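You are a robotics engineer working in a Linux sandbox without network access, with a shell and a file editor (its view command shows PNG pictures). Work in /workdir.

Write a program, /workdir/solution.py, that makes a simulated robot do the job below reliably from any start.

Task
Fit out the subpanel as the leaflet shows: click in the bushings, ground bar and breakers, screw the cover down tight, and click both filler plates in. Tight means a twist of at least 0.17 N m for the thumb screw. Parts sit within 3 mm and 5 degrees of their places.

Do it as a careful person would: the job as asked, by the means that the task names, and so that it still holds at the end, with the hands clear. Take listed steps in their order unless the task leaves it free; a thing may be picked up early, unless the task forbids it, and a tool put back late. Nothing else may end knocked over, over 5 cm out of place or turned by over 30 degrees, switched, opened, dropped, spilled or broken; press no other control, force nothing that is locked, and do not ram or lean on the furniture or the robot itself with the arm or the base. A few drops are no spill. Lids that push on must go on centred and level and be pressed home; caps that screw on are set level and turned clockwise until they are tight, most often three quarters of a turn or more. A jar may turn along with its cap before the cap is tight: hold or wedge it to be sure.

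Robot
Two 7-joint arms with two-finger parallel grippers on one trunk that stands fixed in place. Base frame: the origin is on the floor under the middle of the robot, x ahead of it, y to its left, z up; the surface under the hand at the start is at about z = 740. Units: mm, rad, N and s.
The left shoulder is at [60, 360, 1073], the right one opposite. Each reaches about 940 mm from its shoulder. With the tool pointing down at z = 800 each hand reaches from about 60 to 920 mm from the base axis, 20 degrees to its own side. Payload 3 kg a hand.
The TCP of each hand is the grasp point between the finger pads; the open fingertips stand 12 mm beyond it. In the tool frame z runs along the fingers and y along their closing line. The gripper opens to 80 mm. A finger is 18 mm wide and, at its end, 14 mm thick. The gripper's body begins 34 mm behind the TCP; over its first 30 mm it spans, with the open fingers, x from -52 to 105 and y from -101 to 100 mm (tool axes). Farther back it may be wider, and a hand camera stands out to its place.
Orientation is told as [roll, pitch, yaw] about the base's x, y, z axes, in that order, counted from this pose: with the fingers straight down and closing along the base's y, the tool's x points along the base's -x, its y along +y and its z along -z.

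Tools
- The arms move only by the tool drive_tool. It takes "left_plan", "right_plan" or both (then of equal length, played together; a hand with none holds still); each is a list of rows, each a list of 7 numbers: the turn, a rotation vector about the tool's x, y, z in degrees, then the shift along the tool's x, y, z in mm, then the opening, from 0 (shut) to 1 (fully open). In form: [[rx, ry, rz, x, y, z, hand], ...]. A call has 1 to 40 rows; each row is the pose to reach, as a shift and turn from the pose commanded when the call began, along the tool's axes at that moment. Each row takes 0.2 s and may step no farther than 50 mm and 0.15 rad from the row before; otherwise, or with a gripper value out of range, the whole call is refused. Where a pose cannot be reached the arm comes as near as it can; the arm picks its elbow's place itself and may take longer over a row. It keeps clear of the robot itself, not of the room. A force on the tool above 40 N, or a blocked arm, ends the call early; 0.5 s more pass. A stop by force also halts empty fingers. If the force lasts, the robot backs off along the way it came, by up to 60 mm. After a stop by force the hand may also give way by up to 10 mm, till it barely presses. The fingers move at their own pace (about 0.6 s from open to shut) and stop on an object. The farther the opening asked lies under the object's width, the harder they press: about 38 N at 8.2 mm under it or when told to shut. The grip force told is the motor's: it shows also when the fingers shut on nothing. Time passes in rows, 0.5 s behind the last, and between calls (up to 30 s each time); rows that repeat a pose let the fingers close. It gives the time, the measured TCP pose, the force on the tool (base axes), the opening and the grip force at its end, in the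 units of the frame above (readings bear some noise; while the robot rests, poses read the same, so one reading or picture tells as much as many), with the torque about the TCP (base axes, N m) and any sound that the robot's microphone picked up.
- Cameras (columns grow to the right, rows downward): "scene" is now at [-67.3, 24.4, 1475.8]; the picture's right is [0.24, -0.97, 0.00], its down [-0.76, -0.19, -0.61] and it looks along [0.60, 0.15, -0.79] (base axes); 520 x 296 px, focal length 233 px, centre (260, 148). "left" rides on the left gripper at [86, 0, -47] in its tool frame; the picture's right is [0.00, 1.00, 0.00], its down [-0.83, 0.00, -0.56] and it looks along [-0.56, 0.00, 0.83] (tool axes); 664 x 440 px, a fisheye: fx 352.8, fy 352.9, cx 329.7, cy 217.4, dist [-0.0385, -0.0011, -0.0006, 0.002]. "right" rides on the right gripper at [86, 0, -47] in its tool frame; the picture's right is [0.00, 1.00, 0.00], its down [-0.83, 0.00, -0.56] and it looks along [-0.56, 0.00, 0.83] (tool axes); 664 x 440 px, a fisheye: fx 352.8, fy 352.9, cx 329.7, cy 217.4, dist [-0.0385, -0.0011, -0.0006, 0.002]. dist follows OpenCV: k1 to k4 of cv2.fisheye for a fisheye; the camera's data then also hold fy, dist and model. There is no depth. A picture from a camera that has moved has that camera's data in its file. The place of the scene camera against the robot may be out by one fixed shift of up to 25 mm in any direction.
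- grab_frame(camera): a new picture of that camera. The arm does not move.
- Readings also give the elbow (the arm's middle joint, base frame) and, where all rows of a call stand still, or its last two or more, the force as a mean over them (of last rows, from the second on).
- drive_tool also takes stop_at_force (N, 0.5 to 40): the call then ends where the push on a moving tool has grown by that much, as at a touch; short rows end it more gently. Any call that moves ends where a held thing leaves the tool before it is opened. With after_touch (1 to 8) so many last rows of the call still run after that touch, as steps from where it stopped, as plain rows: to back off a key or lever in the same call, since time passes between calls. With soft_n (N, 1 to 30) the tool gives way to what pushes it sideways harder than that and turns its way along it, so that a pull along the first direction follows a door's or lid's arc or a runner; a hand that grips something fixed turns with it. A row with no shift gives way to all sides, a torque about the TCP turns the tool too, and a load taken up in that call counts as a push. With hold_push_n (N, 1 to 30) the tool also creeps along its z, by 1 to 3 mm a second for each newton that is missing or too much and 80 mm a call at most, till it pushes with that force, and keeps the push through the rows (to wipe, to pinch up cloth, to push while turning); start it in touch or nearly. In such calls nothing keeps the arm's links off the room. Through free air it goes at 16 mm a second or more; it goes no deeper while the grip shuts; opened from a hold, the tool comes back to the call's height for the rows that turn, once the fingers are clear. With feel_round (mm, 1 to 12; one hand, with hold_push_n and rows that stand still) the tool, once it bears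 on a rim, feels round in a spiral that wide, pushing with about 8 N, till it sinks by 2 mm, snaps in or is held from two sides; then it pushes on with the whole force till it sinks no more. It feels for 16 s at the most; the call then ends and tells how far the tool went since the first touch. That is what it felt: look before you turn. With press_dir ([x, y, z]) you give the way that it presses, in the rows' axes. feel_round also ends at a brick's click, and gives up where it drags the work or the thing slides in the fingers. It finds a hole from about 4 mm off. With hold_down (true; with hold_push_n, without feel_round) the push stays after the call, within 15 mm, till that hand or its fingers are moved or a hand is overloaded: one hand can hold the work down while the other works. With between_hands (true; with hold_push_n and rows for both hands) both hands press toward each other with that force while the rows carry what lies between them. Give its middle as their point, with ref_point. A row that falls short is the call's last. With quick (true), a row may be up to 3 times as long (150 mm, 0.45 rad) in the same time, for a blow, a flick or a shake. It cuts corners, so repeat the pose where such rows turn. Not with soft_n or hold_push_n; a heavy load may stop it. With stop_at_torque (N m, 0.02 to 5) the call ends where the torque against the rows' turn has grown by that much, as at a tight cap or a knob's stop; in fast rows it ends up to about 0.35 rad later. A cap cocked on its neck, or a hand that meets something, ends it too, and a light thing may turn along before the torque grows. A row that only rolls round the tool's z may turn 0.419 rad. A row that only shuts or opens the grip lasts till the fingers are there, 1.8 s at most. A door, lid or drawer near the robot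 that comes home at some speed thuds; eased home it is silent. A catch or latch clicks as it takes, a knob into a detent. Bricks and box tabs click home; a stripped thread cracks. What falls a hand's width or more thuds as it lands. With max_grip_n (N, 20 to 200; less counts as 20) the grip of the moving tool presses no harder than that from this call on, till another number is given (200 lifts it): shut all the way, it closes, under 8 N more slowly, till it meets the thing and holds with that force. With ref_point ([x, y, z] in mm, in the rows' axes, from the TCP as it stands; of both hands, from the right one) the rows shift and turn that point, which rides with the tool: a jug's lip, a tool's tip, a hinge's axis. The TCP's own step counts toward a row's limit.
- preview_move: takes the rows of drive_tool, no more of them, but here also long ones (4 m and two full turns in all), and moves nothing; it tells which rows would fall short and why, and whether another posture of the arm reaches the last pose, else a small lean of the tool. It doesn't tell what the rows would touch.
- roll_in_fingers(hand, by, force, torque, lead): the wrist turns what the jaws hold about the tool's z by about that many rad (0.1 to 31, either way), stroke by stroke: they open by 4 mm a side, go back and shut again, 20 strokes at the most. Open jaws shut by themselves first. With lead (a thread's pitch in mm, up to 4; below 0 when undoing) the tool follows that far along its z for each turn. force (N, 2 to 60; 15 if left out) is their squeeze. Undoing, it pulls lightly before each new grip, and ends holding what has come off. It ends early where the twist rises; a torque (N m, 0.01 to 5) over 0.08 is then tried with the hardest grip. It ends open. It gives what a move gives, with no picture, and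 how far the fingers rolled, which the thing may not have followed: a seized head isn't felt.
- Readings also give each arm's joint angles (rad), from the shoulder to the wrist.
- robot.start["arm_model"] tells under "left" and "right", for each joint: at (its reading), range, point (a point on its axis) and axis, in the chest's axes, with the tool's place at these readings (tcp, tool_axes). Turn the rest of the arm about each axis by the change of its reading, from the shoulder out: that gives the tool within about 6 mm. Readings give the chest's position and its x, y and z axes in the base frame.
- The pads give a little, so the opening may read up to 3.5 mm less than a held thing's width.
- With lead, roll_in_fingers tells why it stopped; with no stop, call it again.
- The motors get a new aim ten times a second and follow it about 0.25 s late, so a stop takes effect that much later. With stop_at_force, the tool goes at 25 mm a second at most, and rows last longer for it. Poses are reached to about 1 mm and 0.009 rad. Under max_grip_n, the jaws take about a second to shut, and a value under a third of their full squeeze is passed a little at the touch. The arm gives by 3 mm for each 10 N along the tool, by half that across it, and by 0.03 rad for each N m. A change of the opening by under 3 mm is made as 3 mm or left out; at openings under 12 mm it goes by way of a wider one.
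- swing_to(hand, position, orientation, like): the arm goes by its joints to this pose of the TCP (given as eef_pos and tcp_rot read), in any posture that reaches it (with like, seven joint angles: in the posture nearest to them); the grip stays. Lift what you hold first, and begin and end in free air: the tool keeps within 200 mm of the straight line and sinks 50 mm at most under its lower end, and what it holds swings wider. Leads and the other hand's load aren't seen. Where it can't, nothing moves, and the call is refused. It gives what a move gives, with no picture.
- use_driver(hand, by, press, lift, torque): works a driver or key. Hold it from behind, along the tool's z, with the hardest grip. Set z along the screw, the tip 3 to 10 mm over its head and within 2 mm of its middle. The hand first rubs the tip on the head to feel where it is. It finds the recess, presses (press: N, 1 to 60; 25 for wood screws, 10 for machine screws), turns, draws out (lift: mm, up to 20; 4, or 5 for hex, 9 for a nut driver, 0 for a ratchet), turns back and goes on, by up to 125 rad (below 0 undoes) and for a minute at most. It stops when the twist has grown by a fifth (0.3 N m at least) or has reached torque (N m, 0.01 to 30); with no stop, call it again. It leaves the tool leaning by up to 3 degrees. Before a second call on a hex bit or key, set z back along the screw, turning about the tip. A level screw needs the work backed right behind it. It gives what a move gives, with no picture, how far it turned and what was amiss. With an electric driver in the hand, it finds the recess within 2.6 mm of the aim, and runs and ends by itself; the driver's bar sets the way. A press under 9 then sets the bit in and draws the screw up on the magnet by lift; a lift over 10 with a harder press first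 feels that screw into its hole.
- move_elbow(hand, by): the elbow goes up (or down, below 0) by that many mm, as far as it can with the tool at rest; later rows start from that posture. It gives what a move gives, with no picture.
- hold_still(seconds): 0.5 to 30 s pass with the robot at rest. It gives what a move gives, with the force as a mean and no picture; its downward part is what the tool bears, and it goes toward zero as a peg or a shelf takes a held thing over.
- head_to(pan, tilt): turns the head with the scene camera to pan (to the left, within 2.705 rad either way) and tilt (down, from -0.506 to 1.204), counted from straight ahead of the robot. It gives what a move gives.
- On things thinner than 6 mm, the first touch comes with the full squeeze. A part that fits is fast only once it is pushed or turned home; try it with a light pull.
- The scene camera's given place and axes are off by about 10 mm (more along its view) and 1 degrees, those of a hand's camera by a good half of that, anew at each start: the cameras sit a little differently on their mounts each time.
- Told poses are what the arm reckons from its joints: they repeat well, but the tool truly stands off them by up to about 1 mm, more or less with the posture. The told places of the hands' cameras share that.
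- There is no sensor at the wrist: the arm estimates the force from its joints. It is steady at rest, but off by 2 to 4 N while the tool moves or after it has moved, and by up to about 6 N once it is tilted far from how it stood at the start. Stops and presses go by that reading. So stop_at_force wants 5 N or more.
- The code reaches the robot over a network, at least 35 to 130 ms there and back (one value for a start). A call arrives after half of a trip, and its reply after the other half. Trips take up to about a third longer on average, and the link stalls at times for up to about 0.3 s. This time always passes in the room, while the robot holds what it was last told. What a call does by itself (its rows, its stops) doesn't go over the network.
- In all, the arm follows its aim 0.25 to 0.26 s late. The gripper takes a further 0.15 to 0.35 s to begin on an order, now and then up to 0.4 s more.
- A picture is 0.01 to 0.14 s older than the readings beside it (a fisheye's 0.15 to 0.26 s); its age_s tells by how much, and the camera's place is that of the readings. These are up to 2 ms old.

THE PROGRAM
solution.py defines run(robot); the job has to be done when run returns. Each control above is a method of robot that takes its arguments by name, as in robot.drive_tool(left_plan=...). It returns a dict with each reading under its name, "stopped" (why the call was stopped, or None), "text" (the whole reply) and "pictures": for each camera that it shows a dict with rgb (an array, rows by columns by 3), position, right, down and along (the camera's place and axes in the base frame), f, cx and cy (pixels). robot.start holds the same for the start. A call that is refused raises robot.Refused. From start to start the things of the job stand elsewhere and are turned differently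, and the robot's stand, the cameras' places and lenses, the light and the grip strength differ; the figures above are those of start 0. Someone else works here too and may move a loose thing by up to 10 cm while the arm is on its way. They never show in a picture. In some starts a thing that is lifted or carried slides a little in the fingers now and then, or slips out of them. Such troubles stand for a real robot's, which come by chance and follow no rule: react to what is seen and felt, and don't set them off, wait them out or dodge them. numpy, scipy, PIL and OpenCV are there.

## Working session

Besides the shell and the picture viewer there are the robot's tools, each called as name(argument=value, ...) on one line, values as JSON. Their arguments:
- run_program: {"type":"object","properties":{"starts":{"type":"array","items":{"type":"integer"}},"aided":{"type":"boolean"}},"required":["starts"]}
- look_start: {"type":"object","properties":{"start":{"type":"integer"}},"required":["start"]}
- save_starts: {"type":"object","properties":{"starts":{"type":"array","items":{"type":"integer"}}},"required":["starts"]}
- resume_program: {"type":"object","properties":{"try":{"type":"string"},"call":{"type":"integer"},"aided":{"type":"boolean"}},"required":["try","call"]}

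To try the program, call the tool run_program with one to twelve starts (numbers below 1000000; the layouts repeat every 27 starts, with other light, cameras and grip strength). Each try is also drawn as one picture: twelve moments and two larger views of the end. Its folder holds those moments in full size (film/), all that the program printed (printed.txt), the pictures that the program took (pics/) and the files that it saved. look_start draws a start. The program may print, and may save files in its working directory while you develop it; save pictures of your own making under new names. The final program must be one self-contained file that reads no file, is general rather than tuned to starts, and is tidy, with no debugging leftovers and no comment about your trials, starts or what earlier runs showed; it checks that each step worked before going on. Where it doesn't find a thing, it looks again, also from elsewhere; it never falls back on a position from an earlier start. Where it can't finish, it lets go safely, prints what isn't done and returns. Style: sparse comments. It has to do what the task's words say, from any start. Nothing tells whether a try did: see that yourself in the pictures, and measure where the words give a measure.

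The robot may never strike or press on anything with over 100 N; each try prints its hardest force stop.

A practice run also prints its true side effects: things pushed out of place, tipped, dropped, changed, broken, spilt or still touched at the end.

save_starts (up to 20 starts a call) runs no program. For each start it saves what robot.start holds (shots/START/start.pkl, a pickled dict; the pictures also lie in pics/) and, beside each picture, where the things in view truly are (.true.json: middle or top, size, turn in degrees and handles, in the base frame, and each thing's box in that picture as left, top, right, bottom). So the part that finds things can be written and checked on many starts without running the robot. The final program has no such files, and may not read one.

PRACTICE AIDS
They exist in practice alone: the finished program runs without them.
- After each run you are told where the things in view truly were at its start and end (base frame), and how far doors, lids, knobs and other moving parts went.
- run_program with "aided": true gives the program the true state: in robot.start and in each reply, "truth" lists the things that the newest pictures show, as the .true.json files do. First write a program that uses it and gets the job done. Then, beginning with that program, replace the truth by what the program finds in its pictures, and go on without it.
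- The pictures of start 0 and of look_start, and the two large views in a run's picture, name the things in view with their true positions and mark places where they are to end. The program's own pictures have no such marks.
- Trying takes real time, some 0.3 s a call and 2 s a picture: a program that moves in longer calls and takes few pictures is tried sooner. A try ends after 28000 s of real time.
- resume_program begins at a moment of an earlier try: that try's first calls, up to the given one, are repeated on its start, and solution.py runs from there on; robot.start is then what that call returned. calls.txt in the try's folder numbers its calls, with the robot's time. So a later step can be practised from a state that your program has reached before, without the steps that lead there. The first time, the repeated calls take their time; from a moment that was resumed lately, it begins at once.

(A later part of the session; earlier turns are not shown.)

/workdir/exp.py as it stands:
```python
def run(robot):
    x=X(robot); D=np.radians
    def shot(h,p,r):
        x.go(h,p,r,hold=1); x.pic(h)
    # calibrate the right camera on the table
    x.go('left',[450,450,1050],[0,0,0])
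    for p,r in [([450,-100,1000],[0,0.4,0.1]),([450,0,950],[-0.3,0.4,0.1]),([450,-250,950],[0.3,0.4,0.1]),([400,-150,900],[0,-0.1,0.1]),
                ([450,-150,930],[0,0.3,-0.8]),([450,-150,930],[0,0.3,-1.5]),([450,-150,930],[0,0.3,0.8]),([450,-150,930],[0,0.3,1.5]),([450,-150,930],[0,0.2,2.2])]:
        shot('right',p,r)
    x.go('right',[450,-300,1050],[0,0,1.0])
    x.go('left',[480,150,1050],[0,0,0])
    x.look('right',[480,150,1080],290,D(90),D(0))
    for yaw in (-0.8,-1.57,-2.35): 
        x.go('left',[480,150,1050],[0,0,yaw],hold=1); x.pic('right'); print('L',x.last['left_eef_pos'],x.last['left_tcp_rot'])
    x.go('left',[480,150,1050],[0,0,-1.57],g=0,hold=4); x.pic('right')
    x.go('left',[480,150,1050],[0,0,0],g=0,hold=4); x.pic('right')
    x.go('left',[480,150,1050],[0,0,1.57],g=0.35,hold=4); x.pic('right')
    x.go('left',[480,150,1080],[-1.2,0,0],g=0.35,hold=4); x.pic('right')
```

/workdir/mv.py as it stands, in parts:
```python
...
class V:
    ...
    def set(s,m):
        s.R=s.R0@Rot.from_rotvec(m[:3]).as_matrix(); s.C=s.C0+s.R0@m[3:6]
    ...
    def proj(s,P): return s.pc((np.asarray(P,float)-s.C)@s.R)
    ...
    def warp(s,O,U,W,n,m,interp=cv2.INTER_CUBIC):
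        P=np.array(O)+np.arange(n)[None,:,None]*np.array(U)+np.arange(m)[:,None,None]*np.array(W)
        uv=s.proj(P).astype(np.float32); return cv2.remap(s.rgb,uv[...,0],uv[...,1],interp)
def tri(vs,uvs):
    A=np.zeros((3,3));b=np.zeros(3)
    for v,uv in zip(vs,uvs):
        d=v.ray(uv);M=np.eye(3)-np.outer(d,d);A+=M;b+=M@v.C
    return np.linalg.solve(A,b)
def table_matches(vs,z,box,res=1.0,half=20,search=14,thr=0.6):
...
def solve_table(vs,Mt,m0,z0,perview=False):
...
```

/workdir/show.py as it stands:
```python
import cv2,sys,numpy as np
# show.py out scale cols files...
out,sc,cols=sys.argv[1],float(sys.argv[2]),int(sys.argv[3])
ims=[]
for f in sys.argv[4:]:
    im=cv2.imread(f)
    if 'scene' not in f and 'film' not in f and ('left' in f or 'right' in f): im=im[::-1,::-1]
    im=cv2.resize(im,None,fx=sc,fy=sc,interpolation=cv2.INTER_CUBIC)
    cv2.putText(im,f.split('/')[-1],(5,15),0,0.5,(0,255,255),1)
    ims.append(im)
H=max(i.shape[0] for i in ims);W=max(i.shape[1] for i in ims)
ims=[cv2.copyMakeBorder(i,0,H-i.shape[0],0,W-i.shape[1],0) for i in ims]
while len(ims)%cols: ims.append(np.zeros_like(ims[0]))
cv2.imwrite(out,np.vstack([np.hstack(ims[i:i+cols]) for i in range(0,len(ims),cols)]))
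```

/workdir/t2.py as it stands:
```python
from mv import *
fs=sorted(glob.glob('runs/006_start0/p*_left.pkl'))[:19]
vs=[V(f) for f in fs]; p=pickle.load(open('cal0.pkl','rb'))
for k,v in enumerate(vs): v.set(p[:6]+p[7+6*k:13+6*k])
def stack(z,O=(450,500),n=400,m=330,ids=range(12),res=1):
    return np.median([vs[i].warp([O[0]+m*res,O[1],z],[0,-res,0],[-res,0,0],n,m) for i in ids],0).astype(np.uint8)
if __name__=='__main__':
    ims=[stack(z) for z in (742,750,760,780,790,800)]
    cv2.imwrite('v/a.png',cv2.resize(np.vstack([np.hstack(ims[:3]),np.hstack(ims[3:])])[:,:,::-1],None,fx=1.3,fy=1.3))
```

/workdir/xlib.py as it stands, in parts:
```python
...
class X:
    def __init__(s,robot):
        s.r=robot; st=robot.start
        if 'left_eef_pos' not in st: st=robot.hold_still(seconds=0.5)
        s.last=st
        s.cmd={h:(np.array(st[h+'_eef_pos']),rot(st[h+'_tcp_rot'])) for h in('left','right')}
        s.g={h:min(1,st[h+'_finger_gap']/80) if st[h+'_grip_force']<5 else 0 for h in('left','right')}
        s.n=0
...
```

View /workdir/v/a.png

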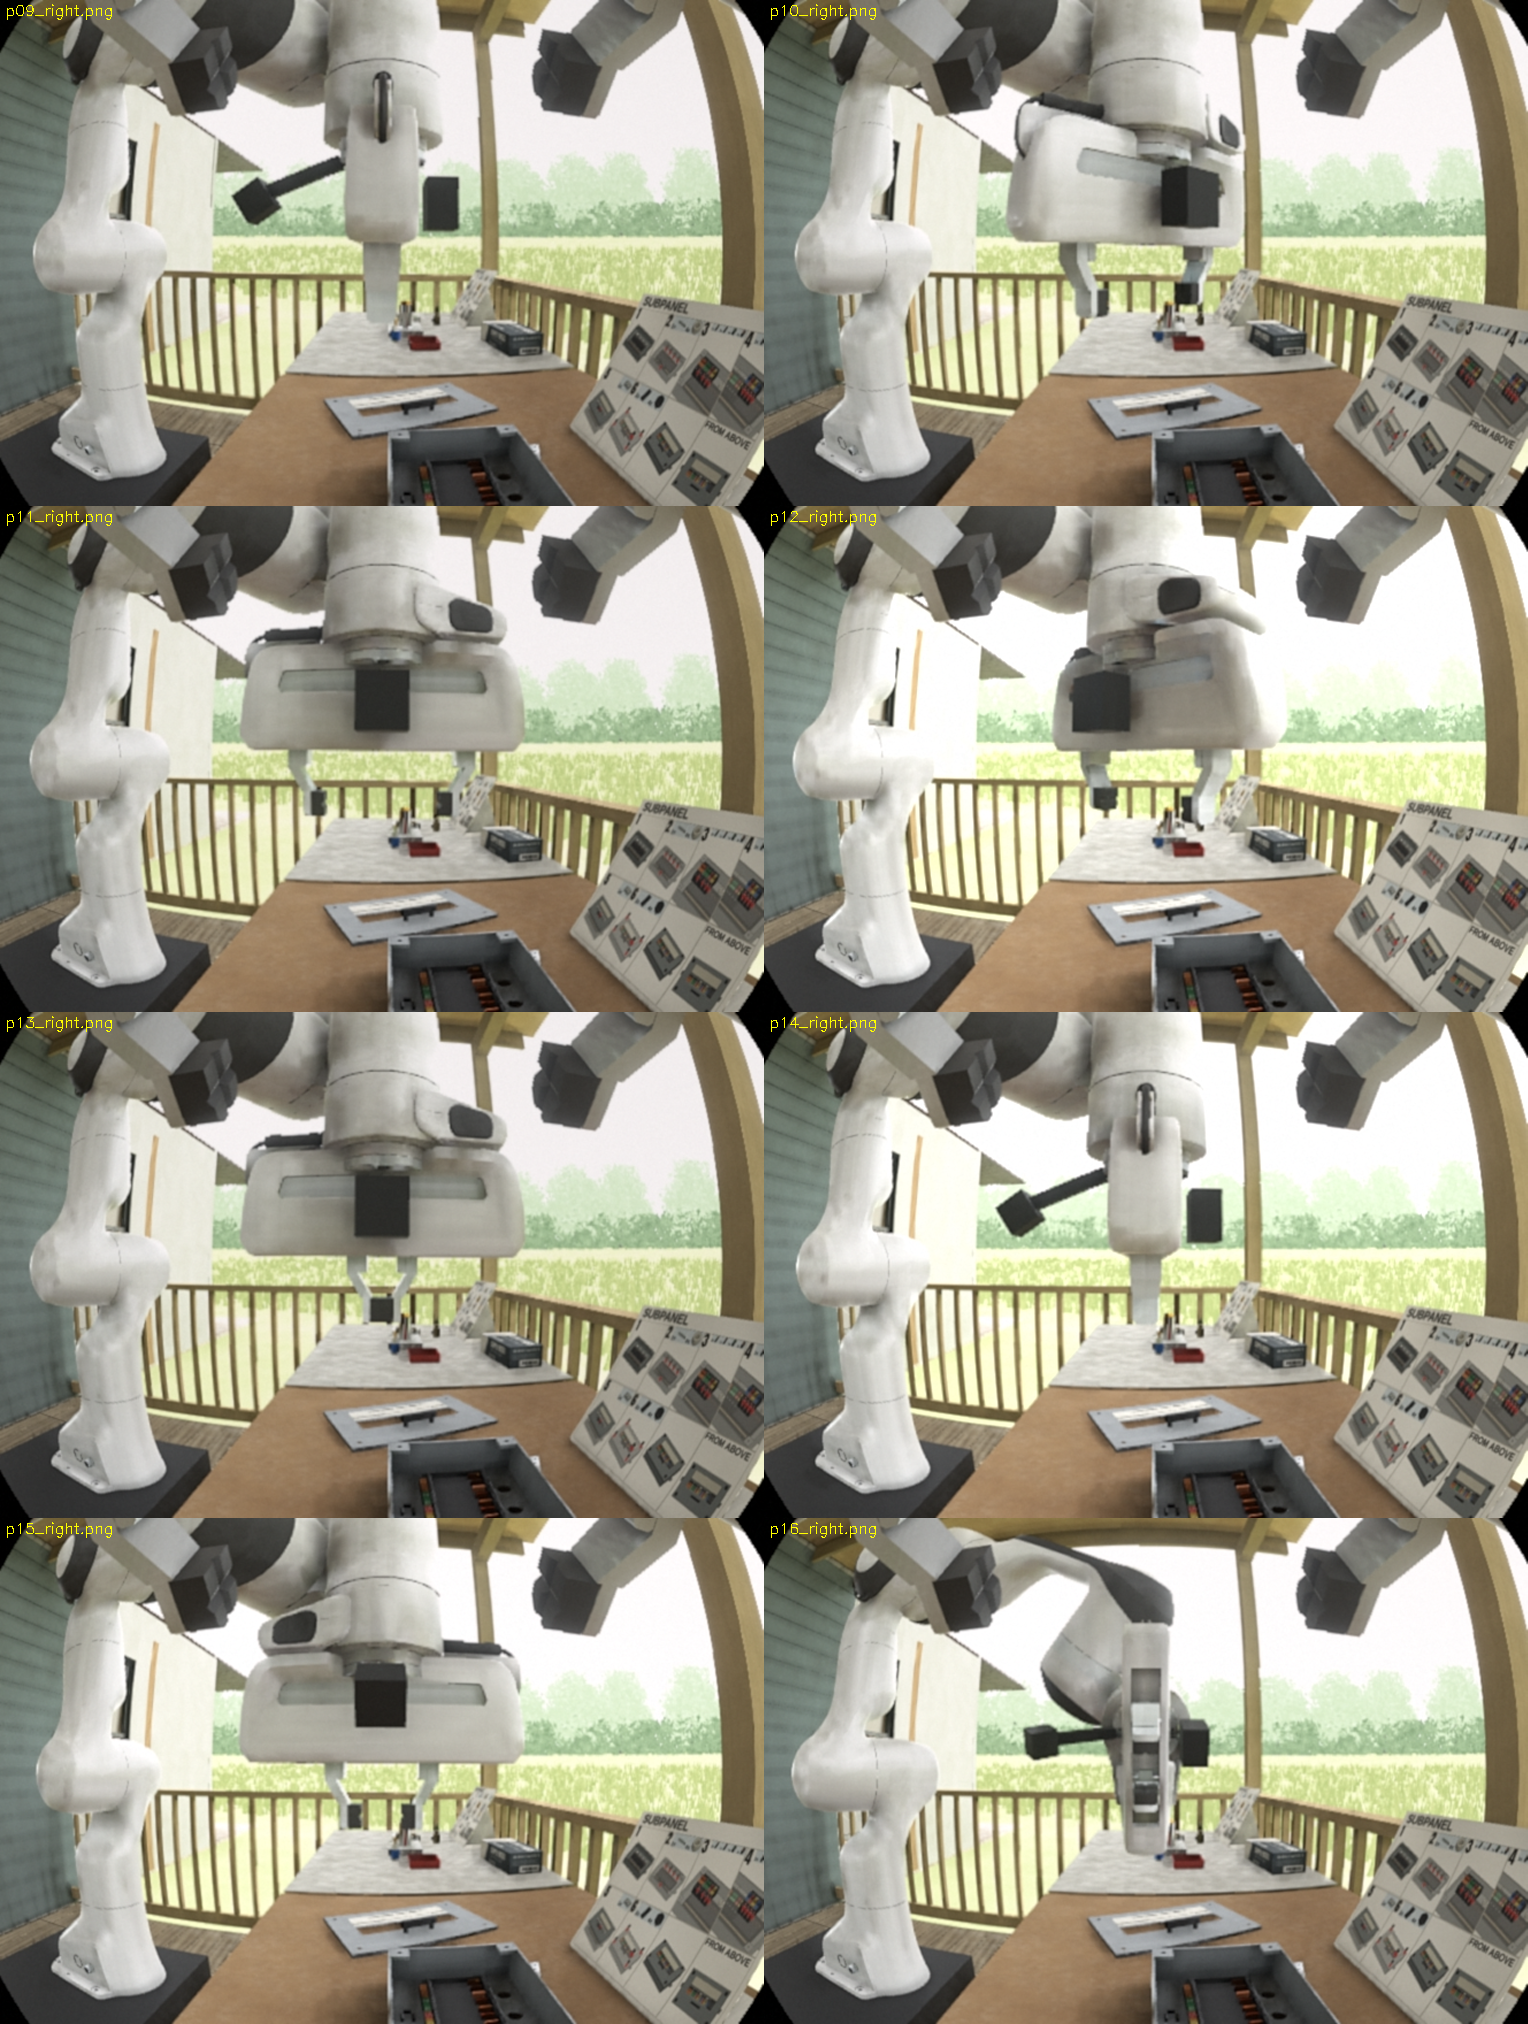

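```bash
cd /workdir; cat > t3.py <<'E'
from mv import *
R0=np.diag([-1.,1,-1])
def rot(rpy): return Rot.from_euler('xyz',rpy).as_matrix()@R0
fs=sorted(glob.glob('runs/007_start0/p*_right.pkl'))
allv=[V(f) for f in fs]; vs=allv[:9]
m=np.zeros(6);z=740
for it in range(2):
    Mt=table_matches(vs,z,(250,800,-400,250),search=14 if it==0 else 6)
    p,e=solve_table(vs,Mt,m,z); m=p[:6];z=p[6]
    print(len(Mt),np.median(Mt[:,6]),np.degrees(m[:3]),m[3:],z,np.median(abs(e)),np.percentile(abs(e),90))
p,e=solve_table(vs,Mt,m,z,True); print(np.degrees(p[:3]),p[3:7]); pickle.dump(p,open('cal0r.pkl','wb'))
for v in allv: v.set(p[:6])
def grid(im,u0,v0,res,su=1,sv=1,step=10):
    im=np.ascontiguousarray(im); H,W=im.shape[:2]; ov=im.copy()
    for k in range(-500,1500,step):
        a=int(round((k-u0)/res*su)); b=int(round((k-v0)/res*sv))
        cv2.line(ov,(a,0),(a,H),(255,0,0) if k%(5*step)==0 else (0,160,255),1); cv2.line(ov,(0,b),(W,b),(255,0,0) if k%(5*step)==0 else (0,160,255),1)
    im=cv2.addWeighted(im,0.75,ov,0.25,0)
    for k in range(-500,1500,2*step):
        a=int(round((k-u0)/res*su)); b=int(round((k-v0)/res*sv))
        cv2.putText(im,str(k),(a-10,12),0,0.38,(255,0,0),1); cv2.putText(im,str(k),(0,b+4),0,0.38,(255,0,0),1)
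    return im
if __name__=='__main__':
  out=[]
  for i,ax,off in [(9,0,0),(11,1,0),(13,1,0),(15,1,86)]:
    v=allv[i]; t=v.p['tcp']; P=np.array(t['left_eef_pos']); R=rot(t['left_tcp_rot']); res=0.33
    U=R[:,ax]; O=P-120*U-200*R[:,2]+off*R[:,1-ax]
    out.append(grid(v.warp(O,U*res,R[:,2]*res,740,680),-120,-200,res))
  cv2.imwrite('v/a.png',np.vstack([np.hstack(out[:2]),np.hstack(out[2:])])[:,:,::-1])
E
python3 t3.py
```

```text
1030 0.918443113565445 [ 0.28 -0.18 -0.33] [ 0.65 -2.94  3.08] 739.5094348005614 0.21662242059036885 0.5740058709413348
1023 0.9139358401298523 [ 0.28 -0.19 -0.32] [ 0.66 -2.95  3.34] 739.398597150159 0.20811913284984485 0.5604374711881803
[ 0.25 -0.11 -0.41] [  0.35  -2.72   4.17 740.52]
```

View /workdir/v/a.png

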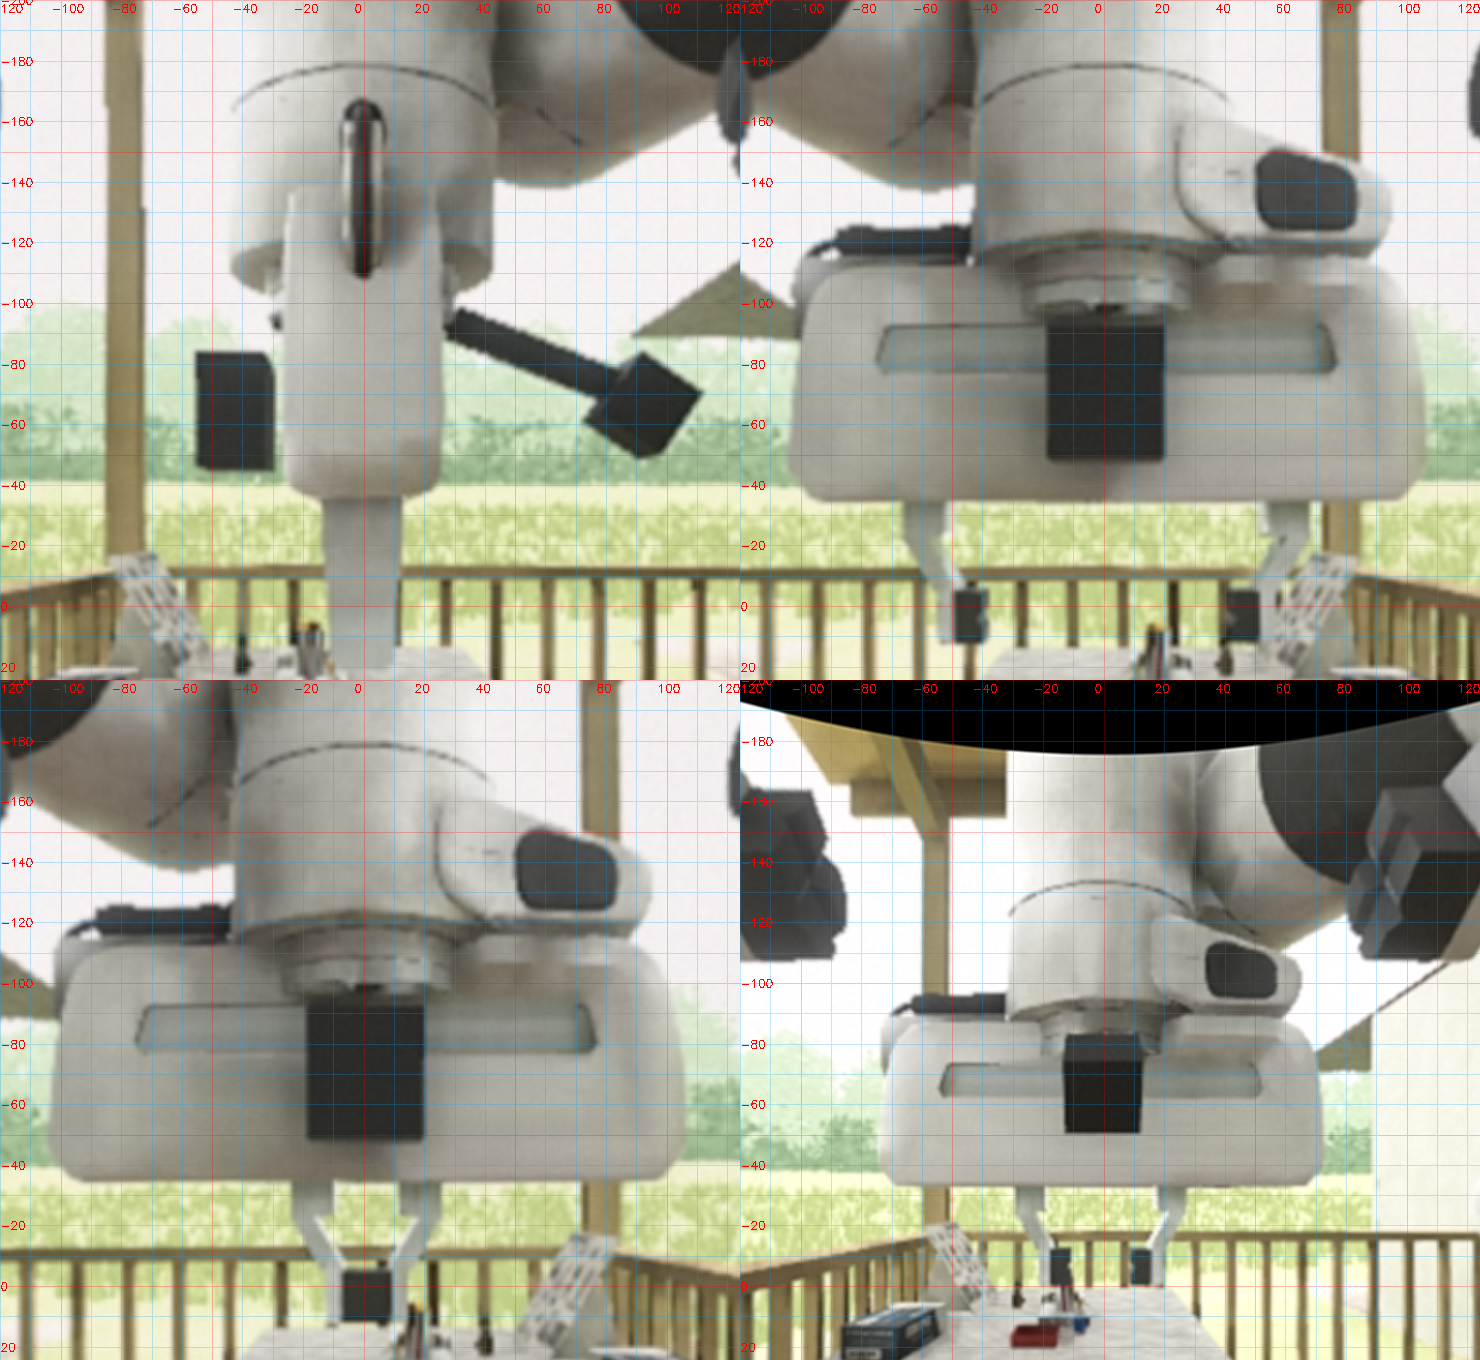

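```bash
cd /workdir; cat >> mv.py <<'E'
def grid(im,u0,v0,res,su=1,sv=1,step=10,al=0.25):
    im=np.ascontiguousarray(im); H,W=im.shape[:2]; ov=im.copy()
    for k in range(-1500,1500,step):
        a=int(round((k-u0)/res*su)); b=int(round((k-v0)/res*sv)); c=(255,0,0) if k%(5*step)==0 else (0,200,255)
        cv2.line(ov,(a,0),(a,H),c,1); cv2.line(ov,(0,b),(W,b),c,1)
    im=cv2.addWeighted(im,1-al,ov,al,0)
    for k in range(-1500,1500,2*step):
        a=int(round((k-u0)/res*su)); b=int(round((k-v0)/res*sv))
        cv2.putText(im,str(k),(a-10,12),0,0.38,(255,255,0),1); cv2.putText(im,str(k),(0,b+4),0,0.38,(255,255,0),1)
    return im
def gam(im,g=0.5): return (255*(im/255.)**g).astype(np.uint8)
def sweep(vs,xy,zs,half=8,res=0.5):
    out=[]
    for z in zs:
        n=int(2*half/res); A=np.array([v.warp([xy[0]-half,xy[1]-half,z],[res,0,0],[0,res,0],n,n).astype(float).ravel() for v in vs])
        A-=A.mean(1,keepdims=True);A/=np.linalg.norm(A,axis=1,keepdims=True)+1e-9
        C=A@A.T; out.append(np.median(C[np.triu_indices(len(vs),1)]))
    return zs[int(np.argmax(out))],round(max(out),2)
E
cat > t4.py <<'E'
from t2 import *
zs=np.arange(742,825,0.5)
def xy(px,py): return (780-py/1.3,500-px/1.3)
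for n,(px,py) in dict(c1=(1133-1040,563-429),c2=(1520-1040,563-429),c3=(1131-1040,789-429),c4=(1522-1040,789-429),h1=(689-520,156),h4=(923-520,156),lab=(1310-1040,314),lab2=(1380-1040,314),stab=(274,645-429),stab2=(298,645-429),clip=(755-520,347),clip2=(860-520,347),stop=(731-520,347),wallL=(138,680-429),wallR=(430,680-429)).items():
    print(n,np.array(xy(px,py)),sweep(vs[:12],xy(px,py),zs,half=14 if n[0] in'h' else 9))
E
python3 t4.py
```

```text
c1 [676.92 428.46] (np.float64(808.5), np.float64(0.9))
c2 [676.92 130.77] (np.float64(742.0), np.float64(0.26))
c3 [503.08 430.  ] (np.float64(808.5), np.float64(0.75))
c4 [503.08 129.23] (np.float64(809.0), np.float64(0.83))
h1 [660. 370.] (np.float64(750.5), np.float64(0.95))
h4 [660. 190.] (np.float64(751.0), np.float64(0.95))
lab [538.46 292.31] (np.float64(767.0), np.float64(0.91))
lab2 [538.46 238.46] (np.float64(767.0), np.float64(0.9))
stab [613.85 289.23] (np.float64(777.0), np.float64(0.44))
stab2 [613.85 270.77] (np.float64(776.0), np.float64(0.42))
clip [513.08 319.23] (np.float64(750.5), np.float64(0.62))
clip2 [513.08 238.46] (np.float64(750.5), np.float64(0.54))
stop [513.08 337.69] (np.float64(754.0), np.float64(0.63))
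wallL [586.92 393.85] (np.float64(774.0), np.float64(0.7))
wallR [586.92 169.23] (np.float64(754.5), np.float64(0.86))
```

```bash
cd /workdir; cat > t5.py <<'E'
from t2 import *
def blob(v,P,r,z):
    res=0.25;n=int(2*r/res)
    im=v.warp([P[0]-r,P[1]-r,z],[res,0,0],[0,res,0],n,n).astype(float).sum(2)
    t=(np.percentile(im,3)+np.percentile(im,70))/2; w=(im<t); yy,xx=np.nonzero(w)
    return np.array([P[0]-r+xx.mean()*res,P[1]-r+yy.mean()*res,z]),2*np.sqrt(w.sum()/np.pi)*res
H=[]
for P,r,z in [((677,429),7,808.5),((677,129),7,808.5),((503,430),7,808.5),((503,129),7,808.5)]+[((660,y),15,750.5) for y in (370,310,250,190)]:
    B=[blob(v,P,r,z) for v in vs[:12]]; Q=np.array([b[0] for b in B]); med=np.median(Q,0); ok=[i for i in range(12) if np.linalg.norm(Q[i]-med)<1.2]
    T=tri([vs[i] for i in ok],[vs[i].proj(Q[i]) for i in ok]); print(T,len(ok),np.median([B[i][1] for i in ok])); H.append(T)
H=np.array(H); c=H[:4].mean(0); ex=(H[1]+H[3]-H[0]-H[2]);ex[2]=0;ex/=np.linalg.norm(ex); ey=np.cross([0,0,1],ex); c[2]=740.1
print(c,ex,(H-c)@np.c_[ex,ey,[0,0,1]])
pickle.dump((c,ex,ey),open('box0.pkl','wb'))
def bv(ids,z,x0,y1,w,h,res,g=0.5,step=5):
    im=np.median([vs[i].warp(c+x0*ex+y1*ey+[0,0,z],ex*res,-ey*res,int(w/res),int(h/res)) for i in ids],0).astype(np.uint8)
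    return grid(gam(im,g),x0,y1,res,1,-1,step)
a=bv([0,4,5,7,8,9,11],68.5,-180,115,360,230,0.45,1,10)
b=bv([12,13,14],14,-70,-55,140,40,0.175)
d=bv([12,13,14,15],35,-130,55,260,120,0.325)
W=max(i.shape[1] for i in (a,b,d))
cv2.imwrite('v/a.png',np.vstack([cv2.copyMakeBorder(i,0,0,0,W-i.shape[1],0) for i in (a,b,d)])[:,:,::-1])
E
python3 t5.py; python3 show.py v/b.png 1.25 2 runs/006_start0/p1[24567]_left.png runs/006_start0/p21_left.png
```

```text
/workdir/t5.py:6: RuntimeWarning: Mean of empty slice.
  return np.array([P[0]-r+xx.mean()*res,P[1]-r+yy.mean()*res,z]),2*np.sqrt(w.sum()/np.pi)*res
numpy/_core/_methods.py:144: RuntimeWarning: invalid value encountered in scalar divide
  ret = ret.dtype.type(ret / rcount)
Traceback (most recent call last):
  File "/workdir/t5.py", line 10, in <module>
    T=tri([vs[i] for i in ok],[vs[i].proj(Q[i]) for i in ok]); print(T,len(ok),np.median([B[i][1] for i in ok])); H.append(T)
  File "/workdir/mv.py", line 33, in tri
    return np.linalg.solve(A,b)
           ~~~~~~~~~~~~~~~^^^^^
numpy.linalg.LinAlgError: Singular matrix
```

View /workdir/v/a.png

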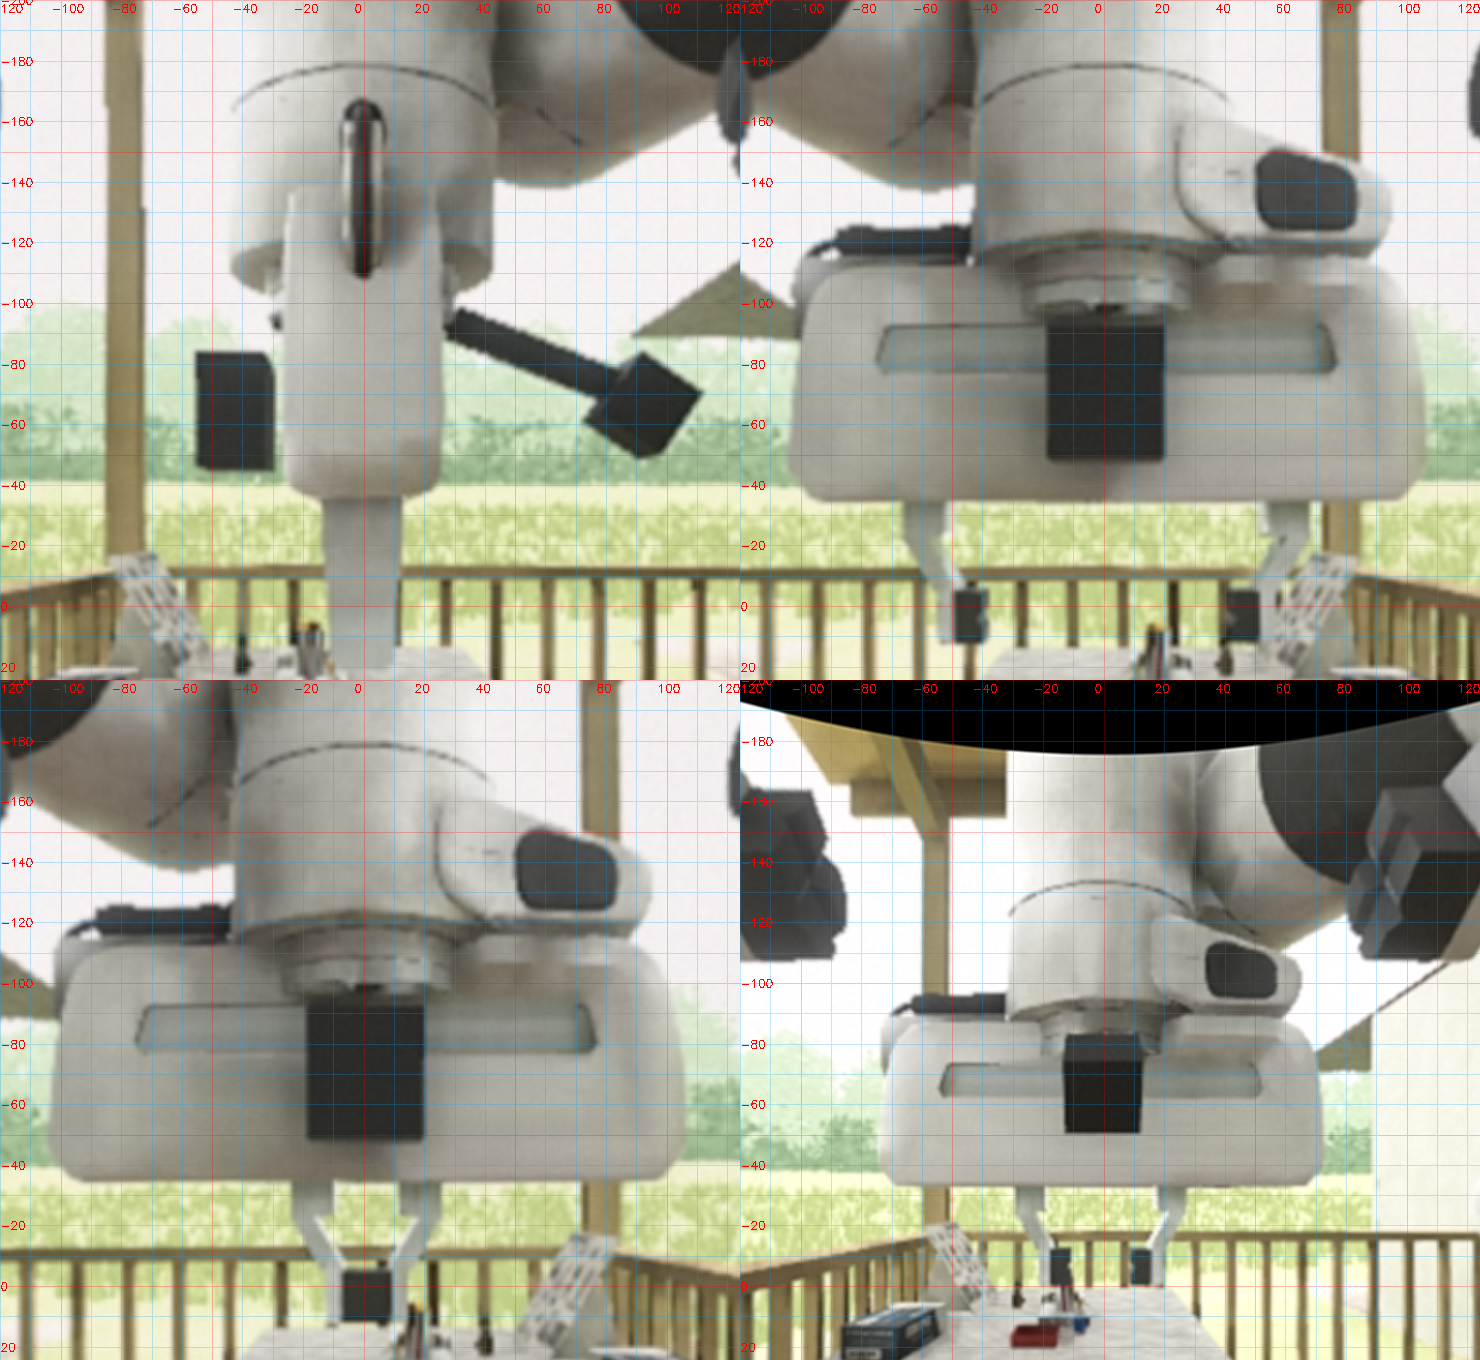

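View /workdir/v/b.png

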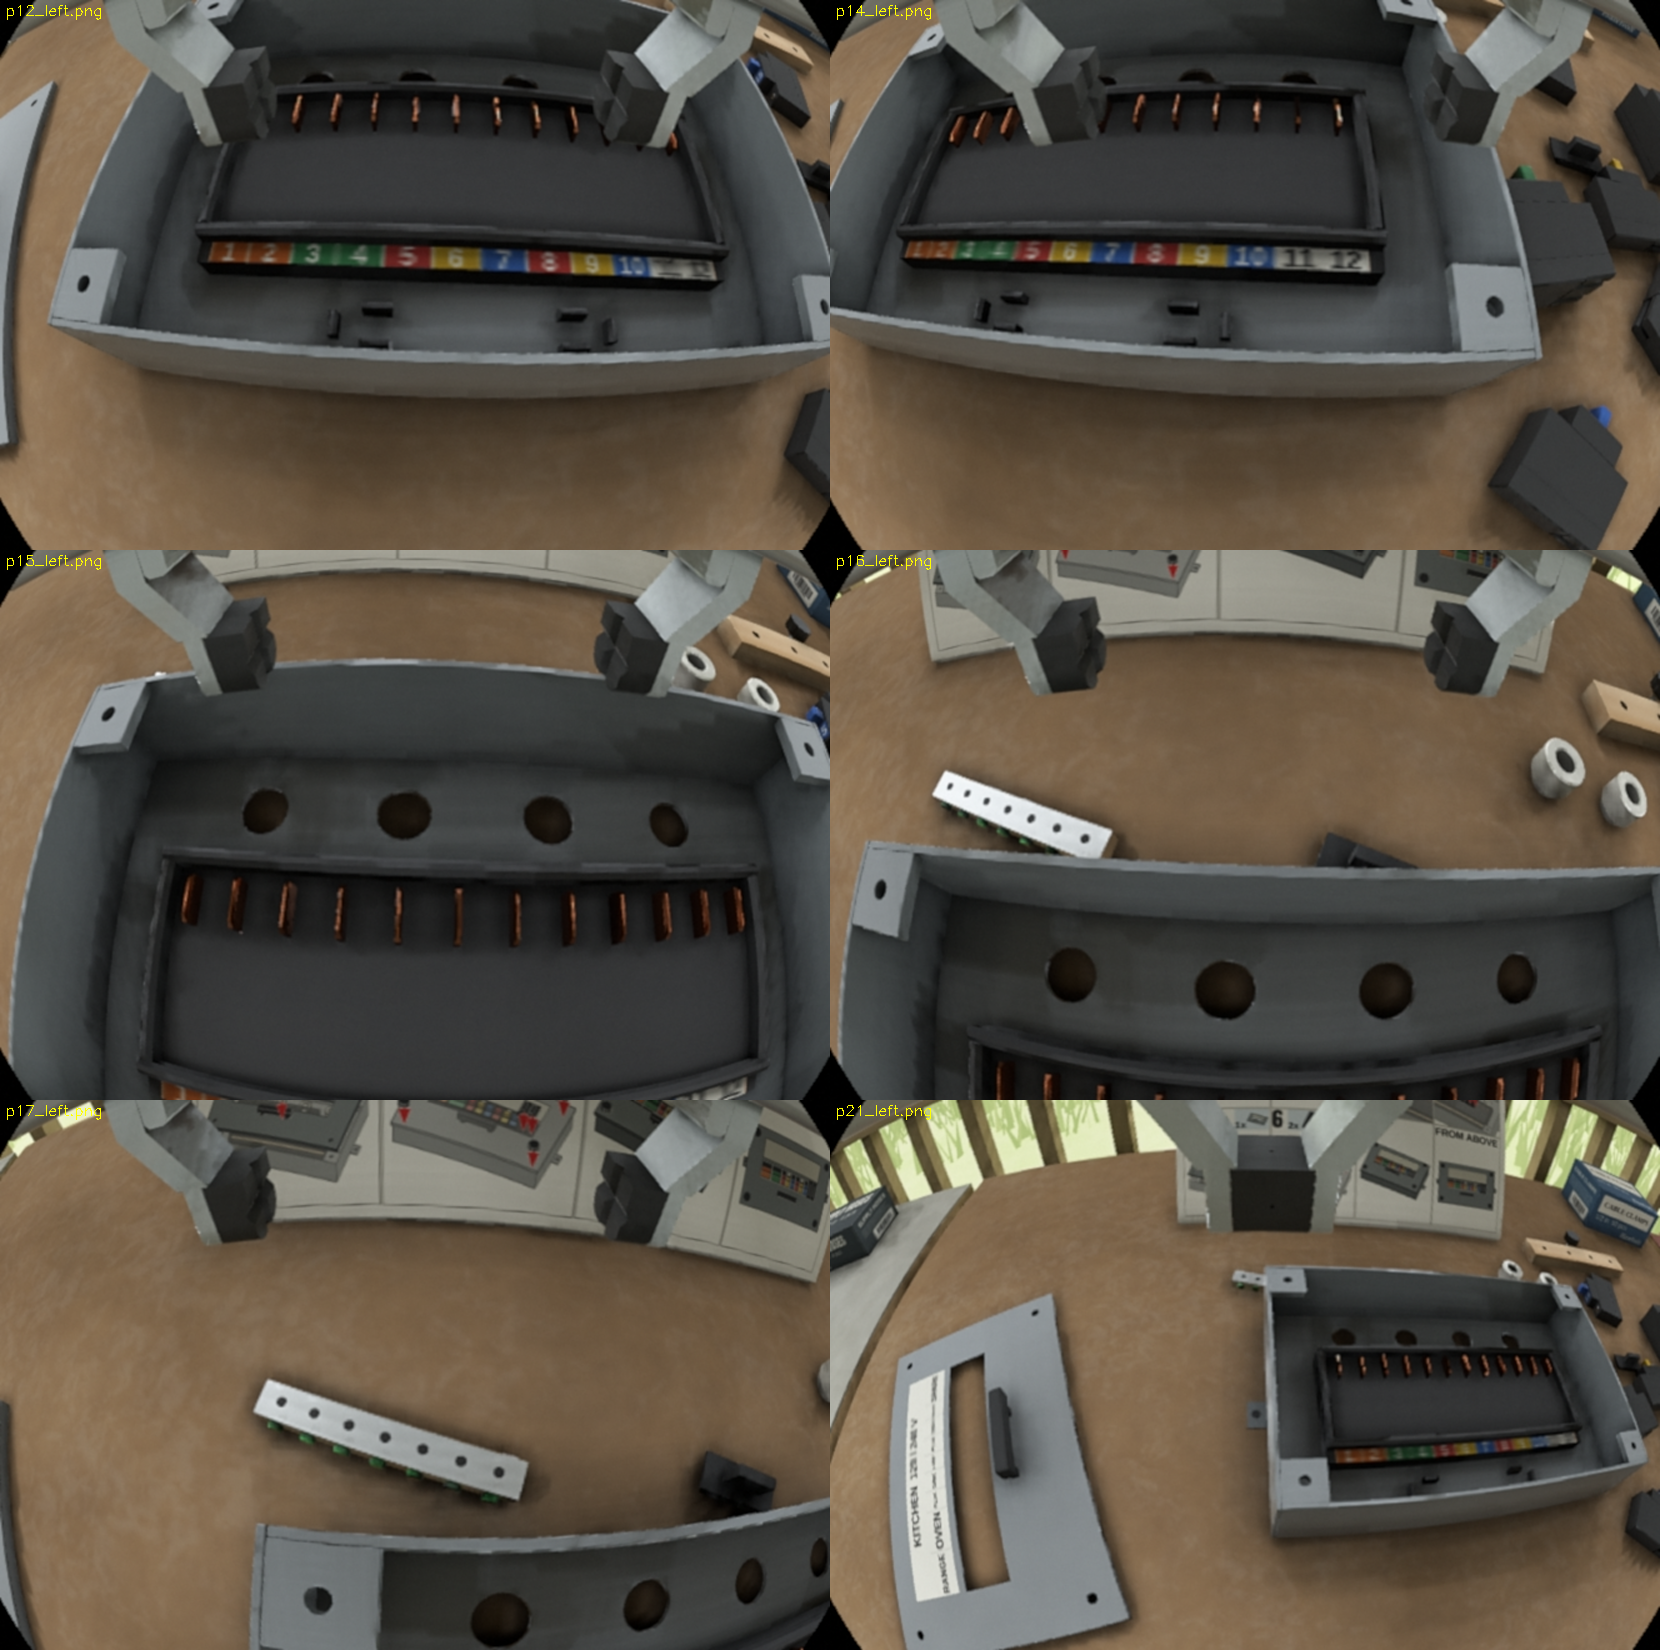

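```bash
cd /workdir; sed -i 's/med=np.median(Q,0)/med=np.nanmedian(Q,0)/; s/((677,129),7,808.5)/((677,130),8,808.5)/' t5.py; rm v/a.png; python3 t5.py 2>&1 | grep -v -i warn
```

```text
  return np.array([P[0]-r+xx.mean()*res,P[1]-r+yy.mean()*res,z]),2*np.sqrt(w.sum()/np.pi)*res
  ret = ret.dtype.type(ret / rcount)
[672.56 423.82 808.75] 10 5.4808621507839
[672.34 136.63 808.83] 8 4.824420487819311
[506.66 424.29 808.79] 9 4.926573740594374
[506.51 135.74 809.24] 7 3.847260025985541
[660.23 370.38 750.67] 11 21.185300080932176
[660.26 310.44 750.36] 11 21.3741494367679
[660.2  250.59 750.86] 11 21.273389026711385
[660.3  190.62 750.48] 11 21.303293647380904
[589.52 280.12 740.1 ] [-0. -1.  0.] [[-143.76   82.95   68.65]
 [ 143.44   82.92   68.73]
 [-144.12  -82.95   68.69]
 [ 144.44  -82.92   69.14]
 [ -90.3    70.66   10.57]
 [ -30.36   70.73   10.26]
 [  29.48   70.7    10.76]
 [  89.46   70.84   10.38]]
```

View /workdir/v/a.png

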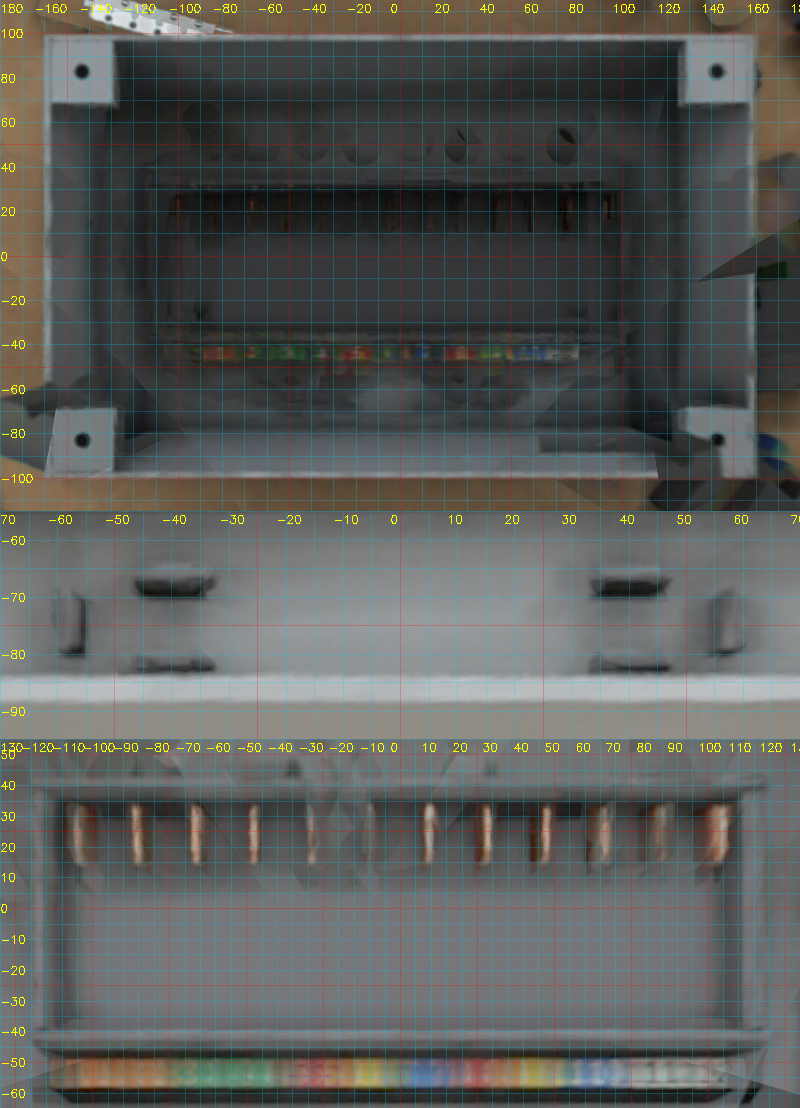

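```bash
cd /workdir; cat > t6.py <<'E'
from mv import *
pl=pickle.load(open('cal0.pkl','rb'));pr=pickle.load(open('cal0r.pkl','rb'))
def ld(f):
    v=V(f); v.set((pl if 'left' in f else pr)[:6]); return v
def top(v,xy,z,half=50,res=0.25):
    n=int(2*half/res); return grid(gam(v.warp([xy[0]+half,xy[1]+half,z],[0,-res,0],[-res,0,0],n,n),0.6),xy[1]+half,xy[0]+half,res,-1,-1,10,0.15)
if __name__=='__main__':
    a=[top(ld('runs/005_start0/p14_right.pkl'),(650,10),752),top(ld('runs/005_start0/p13_right.pkl'),(650,10),752),top(ld('runs/005_start0/p15_right.pkl'),(650,10),752)]
    b=[top(ld('runs/005_start0/p06_left.pkl'),(720,250),752),top(ld('runs/006_start0/p17_left.pkl'),(720,250),752),top(ld('runs/006_start0/p17_left.pkl'),(730,415),750,60,0.3)]
    cv2.imwrite('v/a.png',np.vstack([np.hstack(a),np.hstack(b)])[:,:,::-1])
E
python3 t6.py
```

```text
(no output)
```

View /workdir/v/a.png

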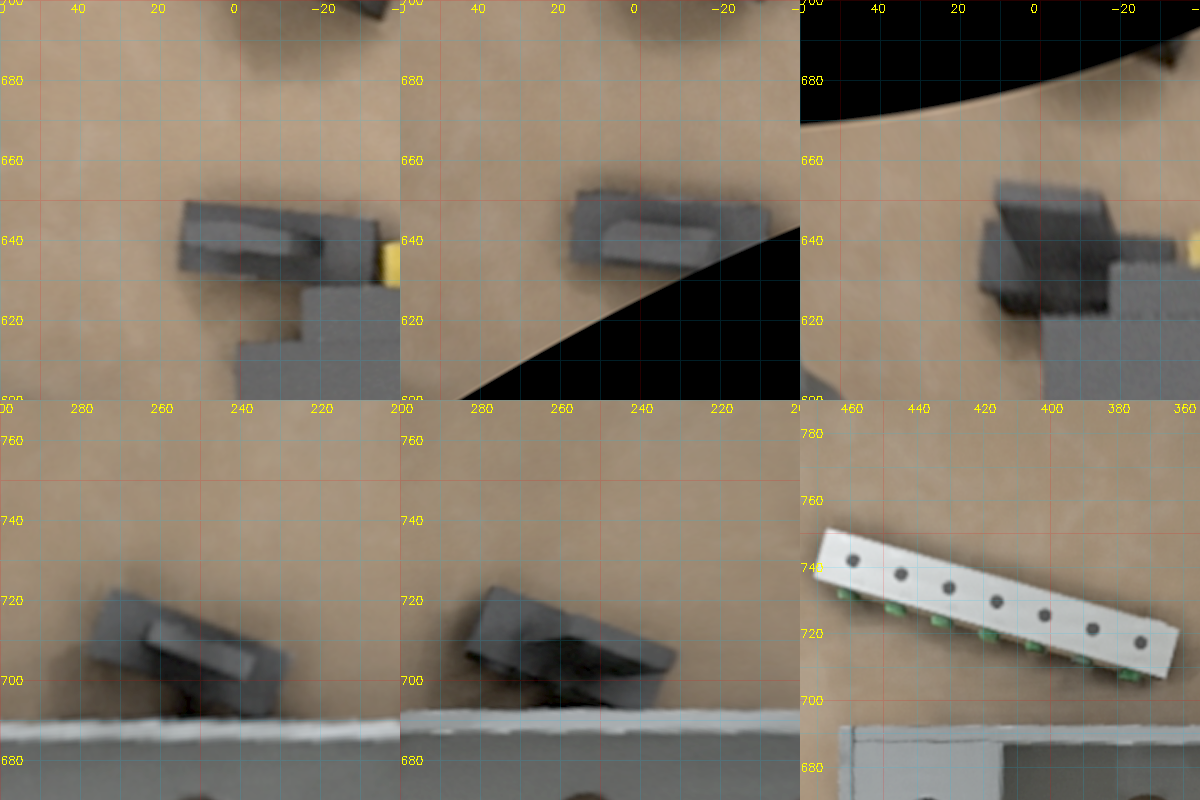

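```bash
cd /workdir; cat > t7.py <<'E'
from t6 import *
vs=[ld(f'runs/005_start0/p{i}_right.pkl') for i in (14,13,15)]
def P(v,x,y,z): return v.proj([x,y,z])
print(tri(vs,[P(vs[0],641.5,13.5,752),P(vs[1],642,8.5,752),P(vs[2],651.5,11,752)]))
print(tri(vs,[P(vs[0],649.7,13.5,752),P(vs[1],652.3,15,752),P(vs[2],644.7,13.5,752)]))
vs=[ld('runs/005_start0/p06_left.pkl'),ld('runs/006_start0/p17_left.pkl')]
print(tri(vs,[P(vs[0],722.7,272,752),P(vs[1],723.3,277,752)]),tri(vs,[P(vs[0],706.7,228.5,752),P(vs[1],707,231,752)]))
E
python3 t7.py
```

```text
[642.06   6.76 759.36]
[651.02  17.01 746.79]
[724.27 271.33 744.84] [707.15 227.73 748.95]
```

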